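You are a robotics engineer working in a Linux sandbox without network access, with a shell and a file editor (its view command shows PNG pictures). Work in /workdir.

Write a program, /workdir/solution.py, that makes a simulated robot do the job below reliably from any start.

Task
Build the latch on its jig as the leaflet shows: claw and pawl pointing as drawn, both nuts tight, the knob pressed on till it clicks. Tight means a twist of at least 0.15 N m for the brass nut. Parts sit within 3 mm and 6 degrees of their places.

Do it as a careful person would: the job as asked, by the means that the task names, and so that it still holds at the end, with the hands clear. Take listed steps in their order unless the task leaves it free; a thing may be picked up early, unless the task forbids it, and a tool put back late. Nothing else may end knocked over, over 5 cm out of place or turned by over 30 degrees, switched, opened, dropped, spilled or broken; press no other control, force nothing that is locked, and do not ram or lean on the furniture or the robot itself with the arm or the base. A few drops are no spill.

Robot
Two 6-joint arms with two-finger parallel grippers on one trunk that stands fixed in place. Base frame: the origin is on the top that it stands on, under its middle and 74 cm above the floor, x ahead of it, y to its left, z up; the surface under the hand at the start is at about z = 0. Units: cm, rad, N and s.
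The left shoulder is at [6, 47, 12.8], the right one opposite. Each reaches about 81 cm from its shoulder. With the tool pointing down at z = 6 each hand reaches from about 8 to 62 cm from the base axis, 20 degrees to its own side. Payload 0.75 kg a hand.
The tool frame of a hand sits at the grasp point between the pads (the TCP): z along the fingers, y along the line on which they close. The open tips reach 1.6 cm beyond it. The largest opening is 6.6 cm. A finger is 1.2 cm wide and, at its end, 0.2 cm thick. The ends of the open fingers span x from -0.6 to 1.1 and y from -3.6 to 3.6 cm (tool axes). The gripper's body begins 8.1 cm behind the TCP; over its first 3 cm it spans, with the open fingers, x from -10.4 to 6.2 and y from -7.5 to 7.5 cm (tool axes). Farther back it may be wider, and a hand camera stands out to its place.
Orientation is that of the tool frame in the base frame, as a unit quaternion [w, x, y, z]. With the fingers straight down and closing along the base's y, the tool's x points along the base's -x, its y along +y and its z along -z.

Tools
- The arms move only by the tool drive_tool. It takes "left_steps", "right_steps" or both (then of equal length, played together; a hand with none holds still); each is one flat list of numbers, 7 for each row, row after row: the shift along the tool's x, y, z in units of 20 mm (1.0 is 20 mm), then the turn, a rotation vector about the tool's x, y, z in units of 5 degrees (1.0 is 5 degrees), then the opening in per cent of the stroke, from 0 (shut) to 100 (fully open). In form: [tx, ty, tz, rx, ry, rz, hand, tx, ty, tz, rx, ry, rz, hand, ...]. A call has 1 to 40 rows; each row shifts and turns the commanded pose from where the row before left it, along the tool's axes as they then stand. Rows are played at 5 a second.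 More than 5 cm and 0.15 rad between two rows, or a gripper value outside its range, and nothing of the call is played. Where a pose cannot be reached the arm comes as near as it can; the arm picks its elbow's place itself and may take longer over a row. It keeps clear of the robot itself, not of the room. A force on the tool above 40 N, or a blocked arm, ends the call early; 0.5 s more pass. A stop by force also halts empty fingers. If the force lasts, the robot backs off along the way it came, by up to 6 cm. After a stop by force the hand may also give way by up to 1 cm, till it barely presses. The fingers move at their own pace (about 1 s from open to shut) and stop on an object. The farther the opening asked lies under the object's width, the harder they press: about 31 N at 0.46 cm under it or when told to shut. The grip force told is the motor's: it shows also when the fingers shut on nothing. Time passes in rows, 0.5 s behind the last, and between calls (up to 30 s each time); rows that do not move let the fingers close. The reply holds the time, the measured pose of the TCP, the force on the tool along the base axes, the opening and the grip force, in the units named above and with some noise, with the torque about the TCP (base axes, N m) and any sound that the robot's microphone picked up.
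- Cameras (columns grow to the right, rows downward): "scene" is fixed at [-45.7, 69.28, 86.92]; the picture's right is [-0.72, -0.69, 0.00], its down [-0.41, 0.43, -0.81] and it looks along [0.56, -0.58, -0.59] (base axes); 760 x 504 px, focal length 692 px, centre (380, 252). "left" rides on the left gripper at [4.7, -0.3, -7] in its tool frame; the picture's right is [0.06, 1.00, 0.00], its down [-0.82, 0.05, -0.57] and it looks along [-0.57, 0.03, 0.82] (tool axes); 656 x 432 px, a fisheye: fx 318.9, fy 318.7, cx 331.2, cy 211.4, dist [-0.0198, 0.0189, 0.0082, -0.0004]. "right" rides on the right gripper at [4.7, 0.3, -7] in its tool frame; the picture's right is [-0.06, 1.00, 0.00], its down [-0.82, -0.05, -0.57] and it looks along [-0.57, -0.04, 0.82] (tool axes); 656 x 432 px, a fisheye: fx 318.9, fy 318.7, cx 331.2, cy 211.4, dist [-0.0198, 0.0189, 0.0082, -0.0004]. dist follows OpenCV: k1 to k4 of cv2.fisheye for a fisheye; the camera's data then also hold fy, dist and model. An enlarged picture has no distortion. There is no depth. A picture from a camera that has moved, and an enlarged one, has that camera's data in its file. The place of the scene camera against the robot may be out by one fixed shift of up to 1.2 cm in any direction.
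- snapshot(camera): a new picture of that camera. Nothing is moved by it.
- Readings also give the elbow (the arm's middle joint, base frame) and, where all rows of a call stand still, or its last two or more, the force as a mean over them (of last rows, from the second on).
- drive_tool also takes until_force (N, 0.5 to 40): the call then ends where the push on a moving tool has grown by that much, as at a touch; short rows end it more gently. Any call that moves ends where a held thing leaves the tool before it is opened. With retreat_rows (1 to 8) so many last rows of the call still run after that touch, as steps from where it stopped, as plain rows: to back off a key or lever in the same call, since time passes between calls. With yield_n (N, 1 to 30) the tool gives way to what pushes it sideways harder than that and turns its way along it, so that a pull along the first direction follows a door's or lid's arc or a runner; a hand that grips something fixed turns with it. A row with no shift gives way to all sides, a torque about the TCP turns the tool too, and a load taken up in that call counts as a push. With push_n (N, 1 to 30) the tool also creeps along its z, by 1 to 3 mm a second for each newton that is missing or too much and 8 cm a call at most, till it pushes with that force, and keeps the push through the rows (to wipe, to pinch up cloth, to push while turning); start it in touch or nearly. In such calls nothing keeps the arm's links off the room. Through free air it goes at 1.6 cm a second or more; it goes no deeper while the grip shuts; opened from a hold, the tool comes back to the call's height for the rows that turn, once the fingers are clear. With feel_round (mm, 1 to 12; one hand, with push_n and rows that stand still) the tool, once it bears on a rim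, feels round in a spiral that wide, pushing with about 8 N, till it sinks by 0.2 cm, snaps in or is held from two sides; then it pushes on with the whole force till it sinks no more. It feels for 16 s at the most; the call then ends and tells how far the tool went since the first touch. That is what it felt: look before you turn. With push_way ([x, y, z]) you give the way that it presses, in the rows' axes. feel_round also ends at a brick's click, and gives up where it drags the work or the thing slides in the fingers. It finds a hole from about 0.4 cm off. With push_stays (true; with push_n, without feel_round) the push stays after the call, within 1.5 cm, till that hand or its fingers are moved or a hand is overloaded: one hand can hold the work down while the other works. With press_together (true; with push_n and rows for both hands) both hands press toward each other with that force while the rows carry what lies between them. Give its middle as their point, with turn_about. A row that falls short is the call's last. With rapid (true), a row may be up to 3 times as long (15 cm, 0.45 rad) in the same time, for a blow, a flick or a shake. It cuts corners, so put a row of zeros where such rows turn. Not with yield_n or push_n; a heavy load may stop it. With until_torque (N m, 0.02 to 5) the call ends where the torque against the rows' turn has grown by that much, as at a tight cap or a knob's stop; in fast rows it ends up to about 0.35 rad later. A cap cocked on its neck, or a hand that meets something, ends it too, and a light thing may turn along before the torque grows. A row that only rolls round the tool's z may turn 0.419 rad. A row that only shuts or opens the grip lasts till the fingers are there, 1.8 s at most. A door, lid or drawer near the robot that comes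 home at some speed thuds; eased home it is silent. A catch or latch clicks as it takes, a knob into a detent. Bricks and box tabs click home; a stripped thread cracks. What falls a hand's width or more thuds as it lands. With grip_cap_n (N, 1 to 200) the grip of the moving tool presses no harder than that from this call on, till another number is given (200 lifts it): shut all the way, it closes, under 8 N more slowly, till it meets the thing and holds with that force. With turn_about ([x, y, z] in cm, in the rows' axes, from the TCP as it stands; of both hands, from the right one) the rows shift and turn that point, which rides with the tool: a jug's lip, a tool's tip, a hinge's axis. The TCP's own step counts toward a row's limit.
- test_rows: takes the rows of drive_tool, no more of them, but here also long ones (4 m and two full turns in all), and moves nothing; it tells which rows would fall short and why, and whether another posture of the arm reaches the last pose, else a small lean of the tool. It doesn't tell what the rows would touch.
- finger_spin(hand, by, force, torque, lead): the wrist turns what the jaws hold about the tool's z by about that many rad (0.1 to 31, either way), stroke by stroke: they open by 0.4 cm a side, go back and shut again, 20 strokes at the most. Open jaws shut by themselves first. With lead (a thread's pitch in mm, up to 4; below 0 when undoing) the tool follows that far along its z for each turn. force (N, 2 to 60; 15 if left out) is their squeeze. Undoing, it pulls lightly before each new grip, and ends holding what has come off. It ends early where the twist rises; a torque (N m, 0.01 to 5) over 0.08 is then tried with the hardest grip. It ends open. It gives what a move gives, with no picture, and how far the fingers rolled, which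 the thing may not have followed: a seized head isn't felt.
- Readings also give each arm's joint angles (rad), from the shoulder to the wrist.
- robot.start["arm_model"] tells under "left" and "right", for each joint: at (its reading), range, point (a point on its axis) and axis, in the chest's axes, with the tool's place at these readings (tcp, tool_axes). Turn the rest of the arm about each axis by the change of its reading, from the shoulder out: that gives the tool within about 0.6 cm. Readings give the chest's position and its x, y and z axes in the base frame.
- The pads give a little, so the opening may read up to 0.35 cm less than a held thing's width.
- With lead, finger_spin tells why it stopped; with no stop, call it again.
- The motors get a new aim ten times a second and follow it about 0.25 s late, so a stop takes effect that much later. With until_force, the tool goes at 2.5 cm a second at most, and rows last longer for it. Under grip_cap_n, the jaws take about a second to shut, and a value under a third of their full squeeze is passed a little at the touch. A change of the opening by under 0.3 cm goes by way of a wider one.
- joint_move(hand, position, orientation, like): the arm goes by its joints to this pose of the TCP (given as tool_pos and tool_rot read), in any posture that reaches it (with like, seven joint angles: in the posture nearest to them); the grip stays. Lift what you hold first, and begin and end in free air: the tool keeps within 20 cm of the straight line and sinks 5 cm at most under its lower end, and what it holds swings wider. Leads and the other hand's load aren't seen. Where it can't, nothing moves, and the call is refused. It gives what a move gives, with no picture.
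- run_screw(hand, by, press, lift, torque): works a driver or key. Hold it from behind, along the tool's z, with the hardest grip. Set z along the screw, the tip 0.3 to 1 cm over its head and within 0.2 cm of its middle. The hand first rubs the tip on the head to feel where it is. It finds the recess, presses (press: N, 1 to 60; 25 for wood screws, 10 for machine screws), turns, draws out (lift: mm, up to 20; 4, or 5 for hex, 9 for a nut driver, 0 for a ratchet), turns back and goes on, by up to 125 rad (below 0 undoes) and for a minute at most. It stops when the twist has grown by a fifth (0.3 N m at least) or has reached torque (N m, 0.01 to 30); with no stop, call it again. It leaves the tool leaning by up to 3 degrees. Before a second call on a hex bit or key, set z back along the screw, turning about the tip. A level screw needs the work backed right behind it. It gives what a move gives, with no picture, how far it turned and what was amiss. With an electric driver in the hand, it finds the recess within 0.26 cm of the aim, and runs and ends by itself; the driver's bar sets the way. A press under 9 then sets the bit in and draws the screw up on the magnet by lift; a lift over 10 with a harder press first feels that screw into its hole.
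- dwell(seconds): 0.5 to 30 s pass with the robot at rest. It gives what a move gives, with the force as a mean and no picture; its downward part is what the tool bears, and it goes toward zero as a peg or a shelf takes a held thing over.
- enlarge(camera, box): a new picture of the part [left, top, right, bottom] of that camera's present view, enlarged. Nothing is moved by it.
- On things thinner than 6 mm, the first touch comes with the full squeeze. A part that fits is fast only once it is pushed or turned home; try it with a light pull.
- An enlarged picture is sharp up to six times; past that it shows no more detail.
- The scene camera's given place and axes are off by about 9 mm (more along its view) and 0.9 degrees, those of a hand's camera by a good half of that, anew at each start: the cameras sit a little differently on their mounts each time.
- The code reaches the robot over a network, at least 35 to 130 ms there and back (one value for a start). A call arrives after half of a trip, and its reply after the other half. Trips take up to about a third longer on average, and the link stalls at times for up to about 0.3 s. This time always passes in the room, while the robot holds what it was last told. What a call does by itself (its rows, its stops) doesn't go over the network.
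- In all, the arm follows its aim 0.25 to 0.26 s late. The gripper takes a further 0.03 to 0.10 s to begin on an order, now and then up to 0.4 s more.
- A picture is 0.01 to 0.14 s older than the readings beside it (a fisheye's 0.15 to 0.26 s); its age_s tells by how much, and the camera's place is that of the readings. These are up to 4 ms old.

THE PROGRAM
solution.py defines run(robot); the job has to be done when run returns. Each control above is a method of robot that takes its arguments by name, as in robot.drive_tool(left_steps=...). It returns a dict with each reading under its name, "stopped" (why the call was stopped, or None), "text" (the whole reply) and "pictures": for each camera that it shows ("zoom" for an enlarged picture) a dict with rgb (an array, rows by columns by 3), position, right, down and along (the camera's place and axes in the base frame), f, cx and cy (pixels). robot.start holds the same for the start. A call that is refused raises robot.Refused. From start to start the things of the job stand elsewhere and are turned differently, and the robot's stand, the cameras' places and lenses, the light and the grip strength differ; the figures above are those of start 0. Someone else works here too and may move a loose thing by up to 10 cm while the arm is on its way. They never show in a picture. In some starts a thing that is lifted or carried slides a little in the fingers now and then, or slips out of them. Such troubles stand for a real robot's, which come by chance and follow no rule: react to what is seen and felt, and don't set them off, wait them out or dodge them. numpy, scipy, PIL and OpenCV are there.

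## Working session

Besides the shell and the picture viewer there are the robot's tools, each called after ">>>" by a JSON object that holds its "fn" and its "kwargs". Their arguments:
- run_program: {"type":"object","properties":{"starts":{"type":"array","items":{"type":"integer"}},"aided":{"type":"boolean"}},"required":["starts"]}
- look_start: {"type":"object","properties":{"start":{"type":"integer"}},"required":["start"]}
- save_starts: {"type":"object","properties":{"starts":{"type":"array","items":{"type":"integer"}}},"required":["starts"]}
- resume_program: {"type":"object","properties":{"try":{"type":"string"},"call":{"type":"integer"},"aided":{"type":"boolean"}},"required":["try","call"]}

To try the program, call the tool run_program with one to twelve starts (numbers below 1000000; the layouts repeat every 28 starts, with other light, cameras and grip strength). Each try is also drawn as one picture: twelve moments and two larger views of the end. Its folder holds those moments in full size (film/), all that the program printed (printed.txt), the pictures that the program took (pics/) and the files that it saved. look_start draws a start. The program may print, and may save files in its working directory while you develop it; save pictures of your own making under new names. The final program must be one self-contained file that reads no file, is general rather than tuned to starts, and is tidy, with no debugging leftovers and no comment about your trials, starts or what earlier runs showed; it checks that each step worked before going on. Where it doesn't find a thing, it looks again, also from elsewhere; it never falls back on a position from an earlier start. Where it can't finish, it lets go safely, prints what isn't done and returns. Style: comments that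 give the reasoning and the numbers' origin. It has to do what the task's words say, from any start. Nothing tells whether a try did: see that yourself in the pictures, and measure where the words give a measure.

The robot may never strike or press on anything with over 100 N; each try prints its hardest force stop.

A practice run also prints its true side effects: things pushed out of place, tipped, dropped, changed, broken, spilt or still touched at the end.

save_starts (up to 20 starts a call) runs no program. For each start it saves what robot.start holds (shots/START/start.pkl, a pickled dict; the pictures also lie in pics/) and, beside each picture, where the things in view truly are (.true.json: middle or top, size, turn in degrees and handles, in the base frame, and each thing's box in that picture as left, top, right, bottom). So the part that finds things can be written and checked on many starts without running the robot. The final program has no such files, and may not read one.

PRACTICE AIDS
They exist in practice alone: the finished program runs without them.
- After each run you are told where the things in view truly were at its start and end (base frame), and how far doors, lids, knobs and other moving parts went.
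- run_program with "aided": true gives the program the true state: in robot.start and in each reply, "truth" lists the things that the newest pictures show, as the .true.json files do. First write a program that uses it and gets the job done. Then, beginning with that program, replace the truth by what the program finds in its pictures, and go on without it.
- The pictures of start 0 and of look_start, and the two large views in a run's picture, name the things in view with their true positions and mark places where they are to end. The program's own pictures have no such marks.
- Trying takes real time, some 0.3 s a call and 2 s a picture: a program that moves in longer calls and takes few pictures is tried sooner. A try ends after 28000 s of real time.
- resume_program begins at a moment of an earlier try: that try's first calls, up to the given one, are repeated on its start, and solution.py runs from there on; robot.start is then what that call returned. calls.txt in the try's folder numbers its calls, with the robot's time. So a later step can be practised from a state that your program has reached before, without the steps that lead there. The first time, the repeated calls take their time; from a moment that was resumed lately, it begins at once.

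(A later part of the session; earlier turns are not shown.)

```bash
cd /workdir && cat src/i_hands.py && cat src/d_arm.py
```

```text
# ----------------------------------------------------------------------------------------------
# Taking parts up and setting them down.
# ----------------------------------------------------------------------------------------------
FINGERTIPS = [(3.8, y, TIP) for y in (-15, 15)]
SLIDE = (4, 1, 7), (4, 12, 4)  # how a part can stray between the pads (mm and degrees, in the tool's axes)
ASKEW = (3, 3, 7), (8, 8, 10)  # how a part may lie on the jig if it has not gone home
SWUNG = (2, 2, 0.2), (0.2, 0.2, 10)  # how a lever may have moved on its bolt


class Hands(Planner):
    def look(self, arm, thing, around=(), stray=None):
        """One picture of the thing and of what is around it; says whether the thing was made out."""
        view = self.picture(arm, thing.middle(), max(thing.shape.radius() + 25, 75 * bool(around)))
        for other in around:
            self.see(arm, view, other, least=0.6)
        return self.see(arm, view, thing, least=0.6, stray=stray)

    @staticmethod
    def creep(arm, T, distances, away=UP):
        """Near a pose by way of these distances from it, correcting the aim at each; False if held back.

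        Friction swallows a small step back, but joints that keep turning one way follow any correction.
        """
        for mm in distances:
            arm.follow(arm.line(shift(*mm * away) @ T, 4), rest=1)
            note('creep', mm, apart(arm.T, shift(*mm * away) @ T, FINGERTIPS).mean(0))
            if apart(arm.T, shift(*mm * away) @ T, FINGERTIPS).mean(0) @ away > 3.5 and arm.force @ away > 6:
                return False
            arm.learn_lag(0.5)
        return True

    def refind(self, arm, thing):
        """Look at a part that lies loose, allowing that it has been moved a little."""
        self.filter.loosen(thing, *lying_doubt(thing, 2, 3))
        if not self.look(arm, thing, stray=ASKEW if thing.holder else lying_doubt(thing, 6, 8)):
            raise Missing(thing)

    def take_hold(self, thing, arm, grip):
        before = thing.T  # dev
        self.travel(arm, arm.joints_for(thing.T @ grip.T @ shift(0, 0, -STANDOFF), slack=0.05), grip.width + SPARE)
        self.refind(arm, thing)
        note('refound', np.abs(apart(thing.T @ grip.T, before @ grip.T, FINGERTIPS)).max())
        if self.effort(arm, thing.T, grip, self.obstacles(arm, ignore=[thing]), STANDOFF, least=-1.5) == math.inf:
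            raise Trouble(f'the {thing.kind} needs another grip')
        away = -(thing.T @ grip.T)[:3, 2]
        # The last look is from just over the part, so that the arm's errors have no way left to change.
        self.creep(arm, thing.T @ grip.T, (28, 20), away)
        self.filter.loosen(thing, 0.2, 0.3)
        if not self.look(arm, thing, stray=lying_doubt(thing, 4, 6)):
            raise Missing(thing)
        if not self.creep(arm, thing.T @ grip.T, (13, 8, 4), away):
            raise Trouble(f'the fingers are held back over the {thing.kind}')
        arm.follow(arm.line(thing.T @ grip.T, 2), rest=1)
        if arm.force[2] > 15:  # the fingertips bear on something, and would jam as they close
            arm.follow(arm.line(raised(arm.T, 1), 4), rest=1)
        arm.set_opening(0)
        note('grip', thing.kind, arm.opening, grip.width, twist(inv(thing.T @ grip.T) @ arm.T))
        if not max(grip.width - 4, 1) < arm.opening < grip.width + 3:
            arm.set_opening(grip.width + SPARE)
            raise Trouble(f'the fingers did not close well on the {thing.kind}')
        self.filter.hand_over(thing, arm)
        arm.load = thing
        self.filter.loosen(thing, (0.4, 1.0, 0.4), 2.0)

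    def pick(self, thing, arm, grip):
        self.take_hold(thing, arm, grip)
        arm.follow(arm.line(raised(arm.T, STANDOFF), 6), rest=2)
        self.check_load(arm)

    def sees_load(self, arm, around=(), touched=False):
        """See how the part sits in the fingers. It may slide at any time, and a touch swings it between the pads."""
        thing = arm.load
        pinch = apply(inv(thing.local), (3.8, 0, TIP - 3))
        self.filter.loosen(thing, 0.5 if touched else 0.15, (0.5, 4.0 if touched else 0.7, 0.5), pinch)
        if thing.kind == 'bolt':  # its shank is round, so little keeps it from turning between the pads
            self.filter.loosen(thing, 0, (0, 0, 6), axes=thing.local[:3, :3])
        return self.look(arm, thing, around, SLIDE) or self.look(arm, thing, stray=1.8 * np.array(SLIDE))

    def check_load(self, arm, around=(), touched=False):
        if not self.sees_load(arm, around, touched):
            raise Trouble(f'the {arm.load.kind} cannot be made out in the hand')

    def let_go(self, arm, holder, spare=SPARE):
        thing, arm.load = arm.load, None
        self.filter.hand_over(thing, holder)
        arm.set_opening(arm.opening + 1 + spare)

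    @staticmethod
    def back_out(arm, mm):
        arm.follow(arm.line(arm.T @ shift(0, 0, -mm), 6), rest=2)

    def set_down(self, arm, T):
        """Put what the hand holds on the table at T. It goes down till it touches, wherever it sits in the fingers."""
        thing = arm.load
        self.travel(arm, arm.joints_for(raised(T, 35) @ inv(thing.local), slack=0.09))
        heights = (14, 8, 4) if self.sees_load(arm) else range(28, 0, -4)
        if self.creep(arm, T @ inv(thing.local), heights):
            arm.follow(arm.line(raised(T, -0.5) @ inv(thing.local), 2), rest=2)
        self.let_go(arm, None)
        thing.local, thing.propped = thing.shape.resting(T), KINDS[thing.kind].propped
        tumble = np.linalg.norm(apart(thing.local, T, thing.shape.middle()))
        self.filter.put(thing, None, thing.local, *lying_doubt(thing, 3 + tumble / 4, 4 + tumble / 3))
        self.back_out(arm, RISE[thing.kind])
        stray = lying_doubt(thing, 6, 8)
        if not ((tumble < 5 and self.look(arm, thing, stray=stray)) or self.look_again(thing, stray)):
            raise Missing(thing)

    def put_away(self, arm):
        """Set down what the hand holds, flat if this grip allows it, on the handiest free place within reach."""
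        thing, obstacles = arm.load, self.obstacles(arm, parked=True)
        grip = Grip(inv(thing.local), arm.opening, 0.0)
        for lie, spot in itertools.product((thing.shape.resting(thing.T), thing.T), self.free_spots(thing)):
            poses = lying_at(thing, lie, spot)
            efforts = [(self.effort(arm, raised(T, 3), grip, obstacles, STANDOFF), T) for T in poses]
            effort, T = min(efforts, key=lambda pair: pair[0])
            if effort < 3 and self.permitted(arm, T @ grip.T):
                return self.set_down(arm, T)
        raise Trouble(f'there is no place for the {thing.kind}')


# ----------------------------------------------------------------------------------------------
# The arms. Joint angles are in rad and always as read; poses of the tool are true ones.
# ----------------------------------------------------------------------------------------------
JOINTS = [0, 1, 3, 4, 5, 6]  # the third of the seven listed joints does not exist on these arms
DOWN = pose(R=np.diag([-1.0, 1.0, -1.0]))  # fingers straight down, closing along the base's y
STROKE = 66.0
# Usable ranges: inside the true ones, and away from the stretched elbow and the straight wrist.
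LOWEST, HIGHEST = np.array([-2.2, -1.3, 0.5, -2.0, 0.35, -2.95]), np.array([2.2, 1.2, 3.0, 2.0, 2.1, 2.95])
# Measured from aims and readings of each joint: where it rests against its aim and how much farther
# friction holds it back (in rad, and in rad per N m of weight), and its stiffness (N mm per rad).
SAG = np.array([(0, -6, 6, 0, 1, 0), (0, 3.6, 0, 7.5, 2, 0)]) / 1000
FRICTION = np.array([(2.7, 3, 5, 3, 3, 3), (0, 1.3, 0, 0, 0, 0)]) / 1000
STIFFNESS = np.array([100, 120, 100, 25, 25, 25]) * 1000
# The hand as balls in the tool's frame (x, y, z, radius): rail, motor, wrist and the two cameras.
HAND = np.array([(0, 50, -96, 34), (0, -50, -96, 34), (0, 0, -100, 40), (0, 0, -150, 45), (0, 0, -200, 45),
                 (47, 0, -80, 17), (-45, 0, -135, 25), (-77, 0, -112, 36)], float)


class Trouble(Exception):
    """Something did not go as planned; the step may be tried again."""


class Stopped(Trouble):
    """The robot ended a move early."""


class Refusal(Trouble):
    """The robot would not begin a move."""


class Missing(Trouble):
    """A part is not where it was believed to be."""

    def __init__(self, thing, how='is not where it was'):
        super().__init__(f'the {thing.kind} {how}')
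        self.thing = thing


class Arm:
    """One arm: its joints, how far their readings are off, and where it has been told to be."""

    def __init__(self, robot, side):
        self.robot, self.side = robot, side
        model = robot.start['arm_model'][side]
        at, axes = np.array(model['at'])[JOINTS], np.array(model['axis'])[JOINTS]
        points = np.vstack([np.array(model['point'])[JOINTS], model['tcp']]) * 10
        self.shoulder = points[1] + np.array(robot.start['chest position']) * 10
        upper, fore, tool = np.diff(points[[1, 2, 4, 6]], axis=0)
        self.upper, self.fore, self.tool = np.linalg.norm([upper, fore, tool], axis=1)
        self.bend = math.atan2(upper @ cross(axes[1], UP), upper[2]) - at[1]  # the upper arm's lean at zero
        self.sign = np.sign([axes[0][2], 1, 1, axes[3] @ fore, 1, axes[5] @ tool])
        # Offsets of the six joints, their give under weight, and the twist of the camera on its mount.
        self.errors = np.zeros(18)
        self.load, self.clicked = None, False
        self.read(robot.start)
        self.lens = robot.start['pictures'][side]
        self.camera_mount = inv(self.told) @ camera_pose(self.lens)
        self.lag, self.grip, self.verdicts, self.set_out = np.zeros(6), 100.0, {}, (self.q, self.q)
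        self.setbacks = []  # postures in which something went wrong
        self.forget_aim()

    # --- Geometry

    def frames(self, q):
        """The frames of the six joints, each with z along its link, and that of the tool."""
        a = np.degrees(q * self.sign)
        waist = shift(*self.shoulder) @ turn('z', a[0])
        upper = waist @ turn('y', a[1] + math.degrees(self.bend))
        fore = upper @ shift(0, 0, self.upper) @ turn('y', a[2] - math.degrees(self.bend))
        rolled = fore @ shift(0, 0, self.fore) @ turn('z', a[3])
        wrist = rolled @ turn('y', a[4])
        hand = wrist @ turn('z', a[5])
        return waist, upper, fore, rolled, wrist, hand, hand @ shift(0, 0, self.tool)

    def screws(self, frames):
        """The twist, in the base frame, of a unit turn of each joint, as columns."""
        axes = np.array([T[:3, k] for T, k in zip(frames, (2, 1, 1, 2, 1, 2))]) * self.sign[:, None]
        return np.c_[cross([T[:3, 3] for T in frames[:6]], axes), axes].T

    def torques(self, q, back, newtons):
        """The joints' torques (N mm) of a downward force on the hand, so far behind the TCP."""
        frames = self.frames(q)
        return -newtons * np.r_[UP, cross(apply(frames[6], (0, 0, -back)), UP)] @ self.screws(frames)

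    def weight_torques(self, q):
        """Roughly what the arm's own weight, some 15 N at the hand, asks of each joint (N m)."""
        return self.torques(q, 130, 15) / 1000

    def offsets(self, q):
        return self.errors[:6] + self.errors[6:12] * self.weight_torques(q)

    def pose_at(self, q):
        return self.frames(q + self.offsets(q))[6]

    def elbow_angles(self, out, up):
        """Shoulder and elbow for a wrist that far out from the shoulder and above it, or None."""
        cosine = (out ** 2 + up ** 2 - self.upper ** 2 - self.fore ** 2) / (2 * self.upper * self.fore)
        if abs(cosine) > 1:
            return None
        fold = math.acos(cosine)
        lean = math.atan2(out, up) - math.atan2(self.fore * math.sin(fold), self.upper + self.fore * cosine)
        return lean - self.bend, fold + self.bend

    def inverse(self, T):
        """The joint angles of the plain chain for a pose, elbow up, or None."""
        x, y, z = T[:3, 3] - self.tool * T[:3, 2] - self.shoulder
        waist, angles = math.atan2(y, x), self.elbow_angles(math.hypot(x, y), z)
        if angles is None:
            return None
        R = (turn('z', math.degrees(waist)) @ turn('y', math.degrees(sum(angles)))).T @ T
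        wrist = math.atan2(R[1, 2], R[0, 2]), math.acos(np.clip(R[2, 2], -1, 1)), math.atan2(R[2, 1], -R[2, 0])
        return np.r_[waist, angles, wrist] * self.sign

    def joints_for(self, T, slack=0.0):
        """The readings at which the tool truly is at T, or None if they are not usable."""
        q = self.inverse(T)
        if q is None:
            return None
        q = q - self.offsets(q)
        return q if (q > LOWEST - slack).all() and (q < HIGHEST + slack).all() else None

    def between(self, start, end, mm=30.0, rad=0.12):
        """Postures from start (left out) to end; the wrist's radius and height change evenly, so it never dips."""
        def polar(q):
            x, y, z = self.frames(q)[4][:3, 3] - self.shoulder
            return np.array([q[0], math.hypot(x, y), z, q[3], q[1] + q[2] + q[4], q[5]])

        a, b = polar(start), polar(end)
        change = np.abs(b - a)
        angles = change[3] + change[4]
        travel = math.hypot(change[0] * max(a[1], b[1]), change[1], change[2]) + self.tool * angles
        count = max(math.ceil(travel / mm), math.ceil((change[0] + angles + change[5]) / rad), 1)
        path = []
        for waist, out, up, roll, pitch, spin in np.linspace(a, b, count + 1)[1:]:
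            lean, fold = self.elbow_angles(out, up)
            path.append(np.array([waist, lean, fold, roll, pitch - lean - fold, spin]))
        return path

    def tucked(self, waist, spin=0.0):
        """A posture with the hand drawn in and pointing down, some 18 cm over the table."""
        lean, fold = self.elbow_angles(260, 265)
        return np.array([waist, lean, fold, 0, math.pi - lean - fold - 0.15, spin])

    def line(self, T, mm, start=None):
        """Postures along the straight way to a pose."""
        start = self.pose_at(self.wanted) if start is None else start
        path = [self.joints_for(step, slack=0.09) for step in blend(start, T, mm)]
        if any(q is None for q in path):
            raise Trouble(f'the {self.side} hand cannot reach along its way')
        return path

    def balls(self, q, opening):
        """Links, hand and the roots of the fingers as balls in the base frame; the links come first."""
        frames = self.frames(q + self.offsets(q))
        links = [np.r_[apply(frames[k], (0, 0, z)), r] for k, r in ((1, 45), (2, 38)) for z in (70, 140, 210, 280)]
        hand = np.vstack([HAND] + [(3, side * (opening / 2 + 15), -52, 30) for side in (1, -1)])
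        return np.vstack([links, np.c_[apply(frames[6], hand[:, :3]), hand[:, 3]]]), frames[6]

    def foot(self):
        """The arm's foot as balls, from its plate up to the shoulder."""
        x, y, z = self.shoulder
        return np.vstack([np.c_[circle(x, y, 92, 16), np.zeros(16), np.full(16, 16)], (x, y, 40, 75), (x, y, z, 60)])

    # --- Readings

    def read(self, reply):
        w, x, y, z = reply[self.side + '_tool_rot']
        self.told = pose(np.array(reply[self.side + '_tool_pos']) * 10, Rotation.from_quat([x, y, z, w]).as_matrix())
        # The pose is told more finely than the angles, so these are worked out from it.
        listed, q = np.array(reply[self.side + '_joint angles'])[JOINTS], self.inverse(self.told)
        self.q = q if q is not None and np.abs(q - listed).max() < 0.03 else listed
        self.opening = reply[self.side + '_opening'] * 10
        self.force = np.array(reply[self.side + '_wrist_force'])
        self.torque = np.array(reply[self.side + '_torque'])
        self.clicked |= 'snap' in reply['text'] or 'click' in reply['text']

    @property
    def T(self):
        return self.pose_at(self.q)

    def camera(self, told):
        """The true pose of the camera, from the one that a picture tells."""
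        return self.T @ inv(self.frames(self.q)[6]) @ told @ untwist(self.errors[12:])

    def slopes(self):
        """The tool's twist in the base frame for a unit change of each joint's offset and give."""
        screws = self.screws(self.frames(self.q + self.offsets(self.q)))
        return np.c_[screws, screws * self.weight_torques(self.q)]

    def nudge(self, change):
        self.errors += change

    # --- Moves

    def call(self, control, **arguments):
        """Run one of the robot's controls. After a stop, the aim that the motors hold is no longer known."""
        try:
            reply = getattr(self.robot, control)(**arguments)
        except self.robot.Refused as refusal:
            self.forget_aim()
            raise Refusal(str(refusal)) from refusal
        self.read(reply)
        if reply['stopped']:
            self.forget_aim()
        if self.load and self.opening < 1:
            raise Missing(self.load, 'has slipped out of the fingers')
        return reply

    def forget_aim(self):
        self.wanted, self.heading, self.aim_known = self.q, np.zeros(6), False
        self.aim = self.aim_for(self.q)

    def aim_for(self, q, push=0.0):
        """The aim that leads each joint by its sag and, in the way that it turns, by its friction.

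        A push (N, downwards) is asked of the joints by their stiffness: an aim that just lay lower
        would also swing the soft wrist, and shove the work sideways.
        """
        weight = self.weight_torques(q)
        lead = self.heading * (FRICTION[0] + FRICTION[1] * np.abs(weight)) - SAG[0] - SAG[1] * weight - self.lag
        return q + lead + self.torques(q, 0, push) / STIFFNESS

    def restate_aim(self):
        """Rows are steps from the last aim; a joint move on the spot says outright where that is.

        Right by the robot's body that is refused. Rows can still lead away from there, if a few mm off.
        """
        T = self.frames(self.aim)[6]
        x, y, z, w = Rotation.from_matrix(T[:3, :3]).as_quat().tolist()
        with contextlib.suppress(Refusal):
            reply = self.call('joint_move', hand=self.side, position=(T[:3, 3] / 10).tolist(),
                              orientation=[w, x, y, z], like=np.insert(self.aim, 2, 0).tolist())
            self.aim_known = not reply['stopped']

    def rows(self, start, end):
        """The rows from one aim to another, each within the drive's limits of 5 cm and 0.15 rad."""
        step = twist(inv(self.frames(start)[6]) @ self.frames(end)[6])
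        pieces = max(1, math.ceil(np.linalg.norm(step[:3]) / 48), math.ceil(np.linalg.norm(step[3:]) / 0.145))
        stops = [self.frames(aim)[6] for aim in np.linspace(start, end, pieces + 1)]
        steps = [twist(inv(before) @ after) for before, after in itertools.pairwise(stops)]
        return [[*step[:3] / 20, *np.degrees(step[3:]) / 5, self.grip] for step in steps]

    def allowed(self, q):
        """Whether the robot's own guard, which keeps wide of all its body, lets the arm take this posture."""
        key = tuple(np.round(q / 0.01))
        if key not in self.verdicts:
            step = twist(inv(self.frames(self.aim)[6]) @ self.frames(self.aim_for(q))[6])
            row = np.r_[step[:3] / 20, np.degrees(step[3:]) / 5, self.grip].tolist()
            self.verdicts[key] = self.robot.test_rows(**{self.side + '_steps': row})['text']
        return 'no clear posture' not in self.verdicts[key]

    def follow(self, path, push=0.0, rest=0):
        """Lead the joints through these postures, one a row, then stand for `rest` rows."""
        if not self.aim_known:
            self.restate_aim()
        rows, self.set_out = [], (self.q, self.wanted)
        for q in path:
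            self.heading = np.clip(self.heading + 2 * (q - self.wanted) / FRICTION[0], -1, 1)
            self.wanted, before, self.aim = q, self.aim, self.aim_for(q, push)
            rows += self.rows(before, self.aim)
        self.play(rows, rest)

    def unbend(self):
        """Bring back an elbow that is stretched or past its stretch, where drawing the hand in would fold it wrongly.

        The hand is tipped inwards with the wrist at its stop (2.2 rad), which leaves the drive only the elbow for it.
        """
        if self.q[2] < 0.33 and self.q[4] > 1.8:
            bent = self.q + (0.6 - self.q[2]) * np.array([0, -0.5, 1, 0, 0, 0])
            bent[4] = 2.18
            self.follow(np.linspace(self.q, bent, 7)[1:], rest=2)

    def roll(self, to, step=0.4, rest=0, **stops):
        """Turn the last joint alone; rows that do no more than that may be this long (rad)."""
        if not self.aim_known:
            self.restate_aim()
        change = (to - self.wanted[5]) * np.eye(6)[5]
        count = int(abs(change[5]) / step) + 1
        self.wanted, self.aim = self.wanted + change, self.aim + change
        self.play([[0, 0, 0, 0, 0, self.sign[5] * np.degrees(change[5]) / 5 / count, self.grip]] * count, rest, **stops)

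    def play(self, moves, rest, **stops):
        rows = moves + [[0, 0, 0, 0, 0, 0, self.grip]] * rest
        for first in range(0, len(rows), 40):
            steps = {self.side + '_steps': np.ravel(rows[first:first + 40]).tolist()}
            reply = self.call('drive_tool', **steps, **stops)
            if reply['stopped']:
                raise Stopped(reply['stopped'])
            if 'out of reach' in reply['text']:
                self.forget_aim()
                if moves:  # a wrist that stands wound up against a tight nut is told to fall short, too
                    raise Trouble(f'the {self.side} arm fell short')

    def learn_lag(self, gain):
        """In free air, what is left between the readings and the wanted posture is more lag.

        A joint that stands still while its aim comes up from behind tells nothing of that.
        """
        error, went, asked = self.q - self.wanted, self.q - self.set_out[0], self.wanted - self.set_out[1]
        waiting = (np.abs(went) < 0.3 * np.abs(asked)) & (error * asked > 0) & (np.abs(asked) > 0.001)
        self.lag = np.clip(self.lag + gain * error * ~waiting, -0.05, 0.05)

    def set_opening(self, mm):
        self.grip = float(np.clip(100 * mm / STROKE, 0, 100))
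        self.follow([], rest=3)
```

```bash
cd /workdir && cat src/b_shapes.py && cat src/f_room.py
```

```text
# ----------------------------------------------------------------------------------------------
# The things of the job. The sizes were measured in hand-camera pictures from several sides.
# Every part is drawn as it lies in the leaflet's view from above: x to the right, y to the back.
# ----------------------------------------------------------------------------------------------
PIVOTS = np.array([(-34.05, -3.5), (34.05, 3.5)])  # the pawl's bolt and the claw's bolt
POCKET_FLOOR, JIG_TOP = 22.0, 30.4
HEAD, SHOULDER, BOLT_LENGTH = 8.0, 19.7, 37.0
SHEET, LEVER, STRAP = 2.9, 8.4, 4.0  # thickness of the bracket, of pawl and claw, of the strap
PIN, PIN_TOP = (-18.4, 28.3), 20.2
NUT_HEIGHT, KNOB_HEIGHT = 15.9, 26.0
FLANGE = shift(0, 53.6, 0) @ turn('x', 66.3)  # x along the flange, y up its outer face, z into it
HOOK = shift(42.5, 8.6, 0) @ turn('z', 107.5) @ turn('x', 102)  # likewise, for the bracket's spring hook
REST_HEIGHT = 12.0
TIP = 14.5  # how far the fingers' ends lie beyond the TCP


def jig_shape():
    corners = ((51.2, -21.6, -90), (51.2, 42.4, 0), (-51.2, 42.4, 90), (-51.2, -21.6, 180))
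    top = np.concatenate([circle(x, y, 3.7, 12, first)[:4] for x, y, first in corners])
    base = plate(box(-74.7, 74.7, -49.2, 49.9), -0.2, 10.7, 0.9)
    base.weight[base.edges[:, :, 2].max(1) < 2] *= 0.3  # its foot is lost in its own shadow
    shape = base + plate(box(-54.9, 54.9, -25.4, 46.1), 10.7, POCKET_FLOOR).trusted(0.4)
    shape += plate(top, POCKET_FLOOR, JIG_TOP, 0, [circle(x, y, 11.8, 6) for x, y in PIVOTS], crease=0.5)
    shape += plate(box(-43.15, 37.15, -46.8, -30.7), 10.7, 10.71, crease=1.0)  # the label
    for x in (-66.15, 66.15):
        for y in (-39.65, 40.25):
            shape += turned([(5.2, 10.7), (5.2, 14.8), (4.6, 15.4)], x, y, 16).trusted(0.3)
    return shape


def bracket_shape():
    outline = [(-49.6, 52.0), (-46.8, 44.3), (-47.9, 37.4), (-52.9, 32.3), (-59.8, 30.3), (-65.9, 30.3),
               (-65.8, 24.3), (-46.9, -14.4), (-41.9, -18.5), (20.0, -51.4), (26.0, -51.6), (26.9, -48.7),
               (21.9, -40.8), (22.8, -32.6), (30.0, -27.5), (39.0, -30.3), (46.3, -40.6), (52.2, -43.5),
               (59.0, -41.4), (58.8, -33.5), (30.1, 52.2)]
    holes = [circle(*PIVOTS[0], 6.84), circle(*PIVOTS[1], 5.9), circle(-28.9, 19.5, 3.15, 16),
             circle(-18.8, 4.4, 3.15, 16), circle(50.1, -34.5, 4.1, 16)]
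    hook = [(-0.5, 1.2), (13.4, 1.2), (13.4, 11.3), (5.6, 11.3), (5.6, 16.2), (8.1, 16.2), (8.1, 20), (-0.5, 20)]
    return (plate(outline, 0, SHEET, 0.35, holes)
            + plate(box(-49.9, 29.7, 1, 18.9), 0, 2.4, 0.3).at(FLANGE).trusted(0.6)
            + plate(hook, 0, 2.3, 0.3).at(HOOK).trusted(0.3))


def pawl_shape():
    outline = [(-25.4, 22.3), (-10.7, -1.2), (-8.3, -6.7), (-3.6, -10.0), (2.2, -10.4), (45.3, -2.1),
               (45.0, 3.7), (7.3, 11.1), (-11.2, 33.3), (-19.2, 37.2), (-26.9, 31.3)]
    return (plate(outline, 0, LEVER, 0.55, [circle(0, 0, 5.8)], crease=0.6)
            + turned([(2.95, LEVER), (2.95, PIN_TOP - 0.9), (2.05, PIN_TOP)], *PIN, corners=20, crease=0.6))


def claw_shape():
    outline = [(-20, -2), (-15, -7), (-17, -29), (-13, -43), (-8, -43), (-7, -20), (-2, -15.5), (6, -15.5),
               (11, -20), (11, -38), (15.9, -38), (18, -17), (8.1, -1.5), (7.6, 3.1), (4.9, 6.6), (0.6, 8.2),
               (-2.9, 7.5), (-5.7, 5.7), (-6.9, 4), (-21, 4)]
    return plate(outline, 0, LEVER, 0.55, [circle(0, 0, 5.8)])


def strap_shape():
    half = np.linalg.norm(PIVOTS[1])
    outline = np.r_[circle(half, 0, 9.5, 12, -90)[:7], circle(-half, 0, 9.5, 12, 90)[:7]]
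    return plate(outline, 0, STRAP, 0.55, [circle(-half, 0, 4.5), circle(half, 0, 4.5)])


def rest_shape(length):
    """Two bars and the low link between them, on which the bracket or the strap lies ready."""
    return (plate(box(-30, -20, -length / 2, length / 2), 0, REST_HEIGHT, 0.4)
            + plate(box(20, 30, -length / 2, length / 2), 0, REST_HEIGHT, 0.4)
            + plate(box(-20, 20, -5, 5), 0, 6, 0.4).trusted(0.3))


def leaflet_shape():
    """The A3 board with its nine printed frames, leaning back from its foot. Unseen ribs make its face an obstacle."""
    frames = [plate(box(x, x + 134.4, y, y + 86.4), -0.3, 0.1, crease=0.5).trusted(0.5)
              for x in (-201.6, -67.2, 67.2) for y in (8, 94.4, 180.8)]
    ribs = [plate(box(-200, 200, y, y + 27), -1.5, -1).trusted(0) for y in range(27, 270, 54)]
    board = plate(box(-210, 210, 0, 297), -2, 0, crease=1.0)
    return sum(frames + ribs, board).at(shift(0, 0, 9.5) @ turn('x', 59.8))


def fingers_shape(opening, slack=0.0):
    """Both fingers in the tool's frame, each grown by slack. Only their wedges are true to size."""
    wedge = [(-26, -15.85, 16.95, 3.95, 19.0), (TIP, -1.2, 8.8, -0.15, 1.55)]  # z, x from, to, y from, to
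    root = [(-62, -18, 22, 7.5, 27), (-54, -24, 29, 7, 27), (-46, -23, 30, 6, 26), (-38, -20, 21, 5.2, 23), wedge[0]]
    fingers = []
    for side, (levels, trust) in itertools.product((1, -1), ((wedge, 1), (root, 0))):
        outlines = [box(x0 - slack, x1 + slack, *sorted(side * (opening / 2 + y) for y in (y0 - slack, y1 + slack)))
                    for _, x0, x1, y0, y1 in levels]
        fingers.append(loft(outlines, [level[0] + slack for level in levels], 0.5).trusted(trust))
    shape = sum(fingers[1:], fingers[0])
    shape.weight[shape.edges[:, :, 2].max(1) < -20] = 0
    return shape


SHAPES = {
    'leaflet': leaflet_shape(), 'bracket rest': rest_shape(60), 'strap rest': rest_shape(40),
    'jig': jig_shape(), 'bracket': bracket_shape(), 'pawl': pawl_shape(), 'claw': claw_shape(), 'strap': strap_shape(),
    'bolt': plate(circle(0, 0, 10.97, 6), 0, HEAD, 0.55, crease=0.6) + turned(
        [(5.38, HEAD), (5.38, SHOULDER - 1.35), (3.97, SHOULDER), (3.97, BOLT_LENGTH - 1.1), (2.87, BOLT_LENGTH)],
        crease=0.6),
    'nut': turned([(9.4, 0), (10.25, 1), (10.25, NUT_HEIGHT - 1), (9.4, NUT_HEIGHT)], crease=0.5) + turned(
        [(5.1, 0), (4.4, 0.7), (4.4, NUT_HEIGHT - 0.7), (5.1, NUT_HEIGHT)], bore=True, crease=0.5),
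    'knob': turned([(7.35, 0), (7.95, 0.6), (7.95, 14), (9.17, 18.2), (9.17, 23), (7, KNOB_HEIGHT)]),
}


# ----------------------------------------------------------------------------------------------
# Moving and looking about without touching anything.
# ----------------------------------------------------------------------------------------------
MAST = np.array([(0, 0, 35, 62)] + [(0, 0, z, 42) for z in range(90, 700, 40)], float)  # balls


def finger_gap(points, inner, outer):
    """The least distance of balls (in the tool's frame) from fingers that sweep between two openings."""
    x, y, z, radius = points.T
    back = TIP - z  # the wedges thicken and widen by these slopes towards the palm
    planes = [z - TIP - 0.8, -60 - z, 0.94 * (-1.2 - 0.36 * back - x), 0.97 * (x - 8.8 - 0.3 * back),
              inner / 2 - np.abs(y), 0.92 * (np.abs(y) - outer / 2 - 1.6 - 0.43 * back)]
    return (np.max(planes, axis=0) - radius).min()


class Room:
    """The arms and all things found so far."""

    def __init__(self, robot):
        self.robot = robot
        self.arms = [Arm(robot, 'left'), Arm(robot, 'right')]
        self.filter = Filter(self.arms)
        self.things = []
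        self.clearance = 0.0  # added to the margins of a plan; below 0 where a part lies in a tight spot
        self.wall = 590.0  # the arms stay in front of this x, till the leaflet shows where the wall is

    def other(self, arm):
        return self.arms[arm is self.arms[0]]

    def nearest(self, point):
        """Both arms, the one on that point's side first."""
        return self.arms if point[1] > -20 else self.arms[::-1]

    def obstacles(self, arm, ignore=(), parked=False):
        """All that this arm must not touch, as balls; the other arm is taken as it stands, or as parked."""
        other = self.other(arm)
        own = np.vstack([other.foot(), other.balls(other.tucked(0) if parked else other.q, STROKE)[0]])
        things = [apply(thing.T, thing.dots) for thing in self.things if thing not in ignore and thing is not arm.load]
        return np.vstack([MAST, own + [0, 0, 0, 10]] + [np.insert(dots, 3, 0, axis=1) for dots in things])

    def gap(self, arm, q, obstacles, inner, outer):
        """How far the arm stays from everything. The fingers may pass closer than the rest of it."""
        balls, T = arm.balls(q, outer)
        hand, foot = balls[8:], arm.foot()
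        body = min((cdist(balls[:, :3], obstacles[:, :3]) - balls[:, 3:] - obstacles[:, 3]).min(),
                   (cdist(hand[:, :3], foot[:, :3]) - hand[:, 3:] - foot[:, 3]).min(),
                   (balls[:, 2] - balls[:, 3]).min(), self.wall - (balls[:, 0] + balls[:, 3]).max())
        folded = cdist(hand[5:8, :3], balls[5:7, :3]).min() - 60  # the cameras against the forearm
        fingers = finger_gap(np.c_[apply(inv(T), obstacles[:, :3]), obstacles[:, 3]], inner, outer)
        return min(body - 3, 3 * folded, fingers)

    def gap_under_way(self, arm, q, obstacles, opening=0.0):
        T = arm.pose_at(q)
        gap = min(self.gap(arm, q, obstacles, 0, max(arm.opening, opening)), apply(T, (0, 0, TIP))[2] - 20)
        if arm.load:
            dots = apply(T @ arm.load.local, arm.load.dots)
            gap = min(gap, dots[:, 2].min(), (cdist(dots, obstacles[:, :3]) - obstacles[:, 3]).min())
        return gap

    def route(self, arm, goal):
        """The most direct way to a posture that keeps 2 cm clear, or as clear as its ends are."""
        obstacles, start = self.obstacles(arm), arm.wanted
        wanted = min([20.0] + [self.gap_under_way(arm, q, obstacles) - 1.5 for q in (start, goal)])

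        def detours(q):
            lifted = [arm.joints_for(raised(arm.pose_at(q), mm), slack=0.05) for mm in (30, 70, 130)]
            return [[]] + [[up] for up in lifted if up is not None] + [
                [up for up in lifted[:1] if up is not None] + [arm.tucked(q[0], q[5])]]

        paths = []
        for out, back in itertools.product(detours(start), detours(goal)):
            stops = [start] + out + back[::-1] + [goal]
            paths.append([q for pair in itertools.pairwise(stops) for q in arm.between(*pair)])
        best_gap, best = 0.0, None
        for path in sorted(paths, key=len):
            gap = math.inf
            for a, b in itertools.pairwise([start] + path):
                gap = min(gap, *(self.gap_under_way(arm, q, obstacles) for q in ((a + b) / 2, b)))
                if gap <= min(best_gap, wanted):
                    break
            if gap > wanted:
                return path
            if gap > best_gap:
                best_gap, best = gap, path
        if best is None:
            raise Trouble(f'the {arm.side} hand has no free way')
        return best

    def travel(self, arm, goal, opening=None):
        """Go to a posture through free air, with the other arm out of the way.

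        Empty fingers take the given opening: a narrower one before they set out, a wider one once they are there.
        """
        if goal is None:
            raise Trouble(f'the {arm.side} hand cannot reach that far')
        if np.abs(goal - arm.tucked(0)).max() > 0.1:
            self.park(self.other(arm))
        change = 0.0 if opening is None or arm.load else opening - arm.opening
        if change < -1:
            arm.set_opening(opening)
        for attempts_left in (2, 1, 0):
            try:
                arm.follow(self.route(arm, goal), rest=2)
                break
            except Stopped:
                # The joints' friction alone can read as a force, so the move gets another go.
                if not attempts_left:
                    raise
        arm.learn_lag(0.4)
        if change > 1:
            arm.set_opening(opening)

    def park(self, arm):
        arm.unbend()
        if np.abs(arm.wanted - arm.tucked(0)).max() > 0.1:
            self.travel(arm, arm.tucked(0))

    def permitted(self, arm, T):
        """Near its foot and the mast, ask the robot whether the tool may go to T, with 8 mm to spare."""
        for centre, radius in ((arm.shoulder, 280), (np.zeros(3), 200)):
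            towards = (centre - T[:3, 3]) * (1, 1, 0)
            if np.linalg.norm(towards) < radius:
                self.park(self.other(arm))  # or else the robot would count that in
                q = arm.joints_for(shift(*(8 + 5 * self.clearance) * unit(towards)) @ T, slack=0.09)
                return q is not None and arm.allowed(q)
        return True

    # --- Looking

    def face(self, arm, point, distance, slants, bearings=range(0, 360, 20)):
        """Go to the nearest free posture whose camera looks at the point, slanting from the vertical by so much.

        The fingers open wide, or they would hide the middle of the picture. Says whether there is such a posture.
        """
        obstacles = self.obstacles(arm, parked=True)
        for slant in slants:
            postures = []
            for bearing in bearings:
                camera = shift(*point) @ turn('z', bearing - 90) @ turn('x', 180 + slant) @ shift(0, 0, -distance)
                postures.append(arm.joints_for(camera @ turn('z', 180) @ inv(arm.camera_mount)))
            for q in sorted((q for q in postures if q is not None), key=lambda q: np.linalg.norm(q - arm.wanted)):
                if self.gap_under_way(arm, q, obstacles, STROKE) > 25:
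                    self.travel(arm, q, STROKE)
                    return True
        return False

    def picture(self, arm, point, radius):
        """An enlarged picture of what lies within that radius of the point."""
        lens, size = arm.lens, np.array(arm.lens['rgb'].shape[1::-1])
        x, y, z = apply(inv(arm.T @ arm.camera_mount @ untwist(arm.errors[12:])), point)
        # In a fisheye the distance from the centre is the focal length times the angle.
        centre = (lens['cx'], lens['cy']) + lens['f'] * math.atan2(math.hypot(x, y), z) * unit(np.array([x, y]))
        half = int(np.clip(lens['f'] * math.atan2(radius, math.hypot(x, y, z)), 55, 190))
        centre = np.clip(centre, half + 1, size - half - 1).astype(int)
        reply = self.robot.enlarge(camera=arm.side, box=np.r_[centre - half, centre + half].tolist())
        return self.filter.begin_view(arm, reply['pictures']['zoom'])

    def in_front(self, arm):
        """All that may hide something in this arm's pictures."""
        return self.things + [Body(fingers_shape(arm.opening, slack=0.7), arm.T)]

    def see(self, arm, view, thing, least=0.55, stray=None):
        return self.filter.observe(arm, view, thing, self.in_front(arm), least, stray)

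    def see_fingers(self, arm):
        """The open fingers show how the camera sits on its mount."""
        fingers = Thing('fingers', fingers_shape(arm.opening))
        self.filter.put(fingers, arm, np.eye(4), 0.2, 0.2)
        return self.filter.observe(arm, self.picture(arm, apply(arm.T, (4, 0, 0)), 50), fingers, least=0.75)
```

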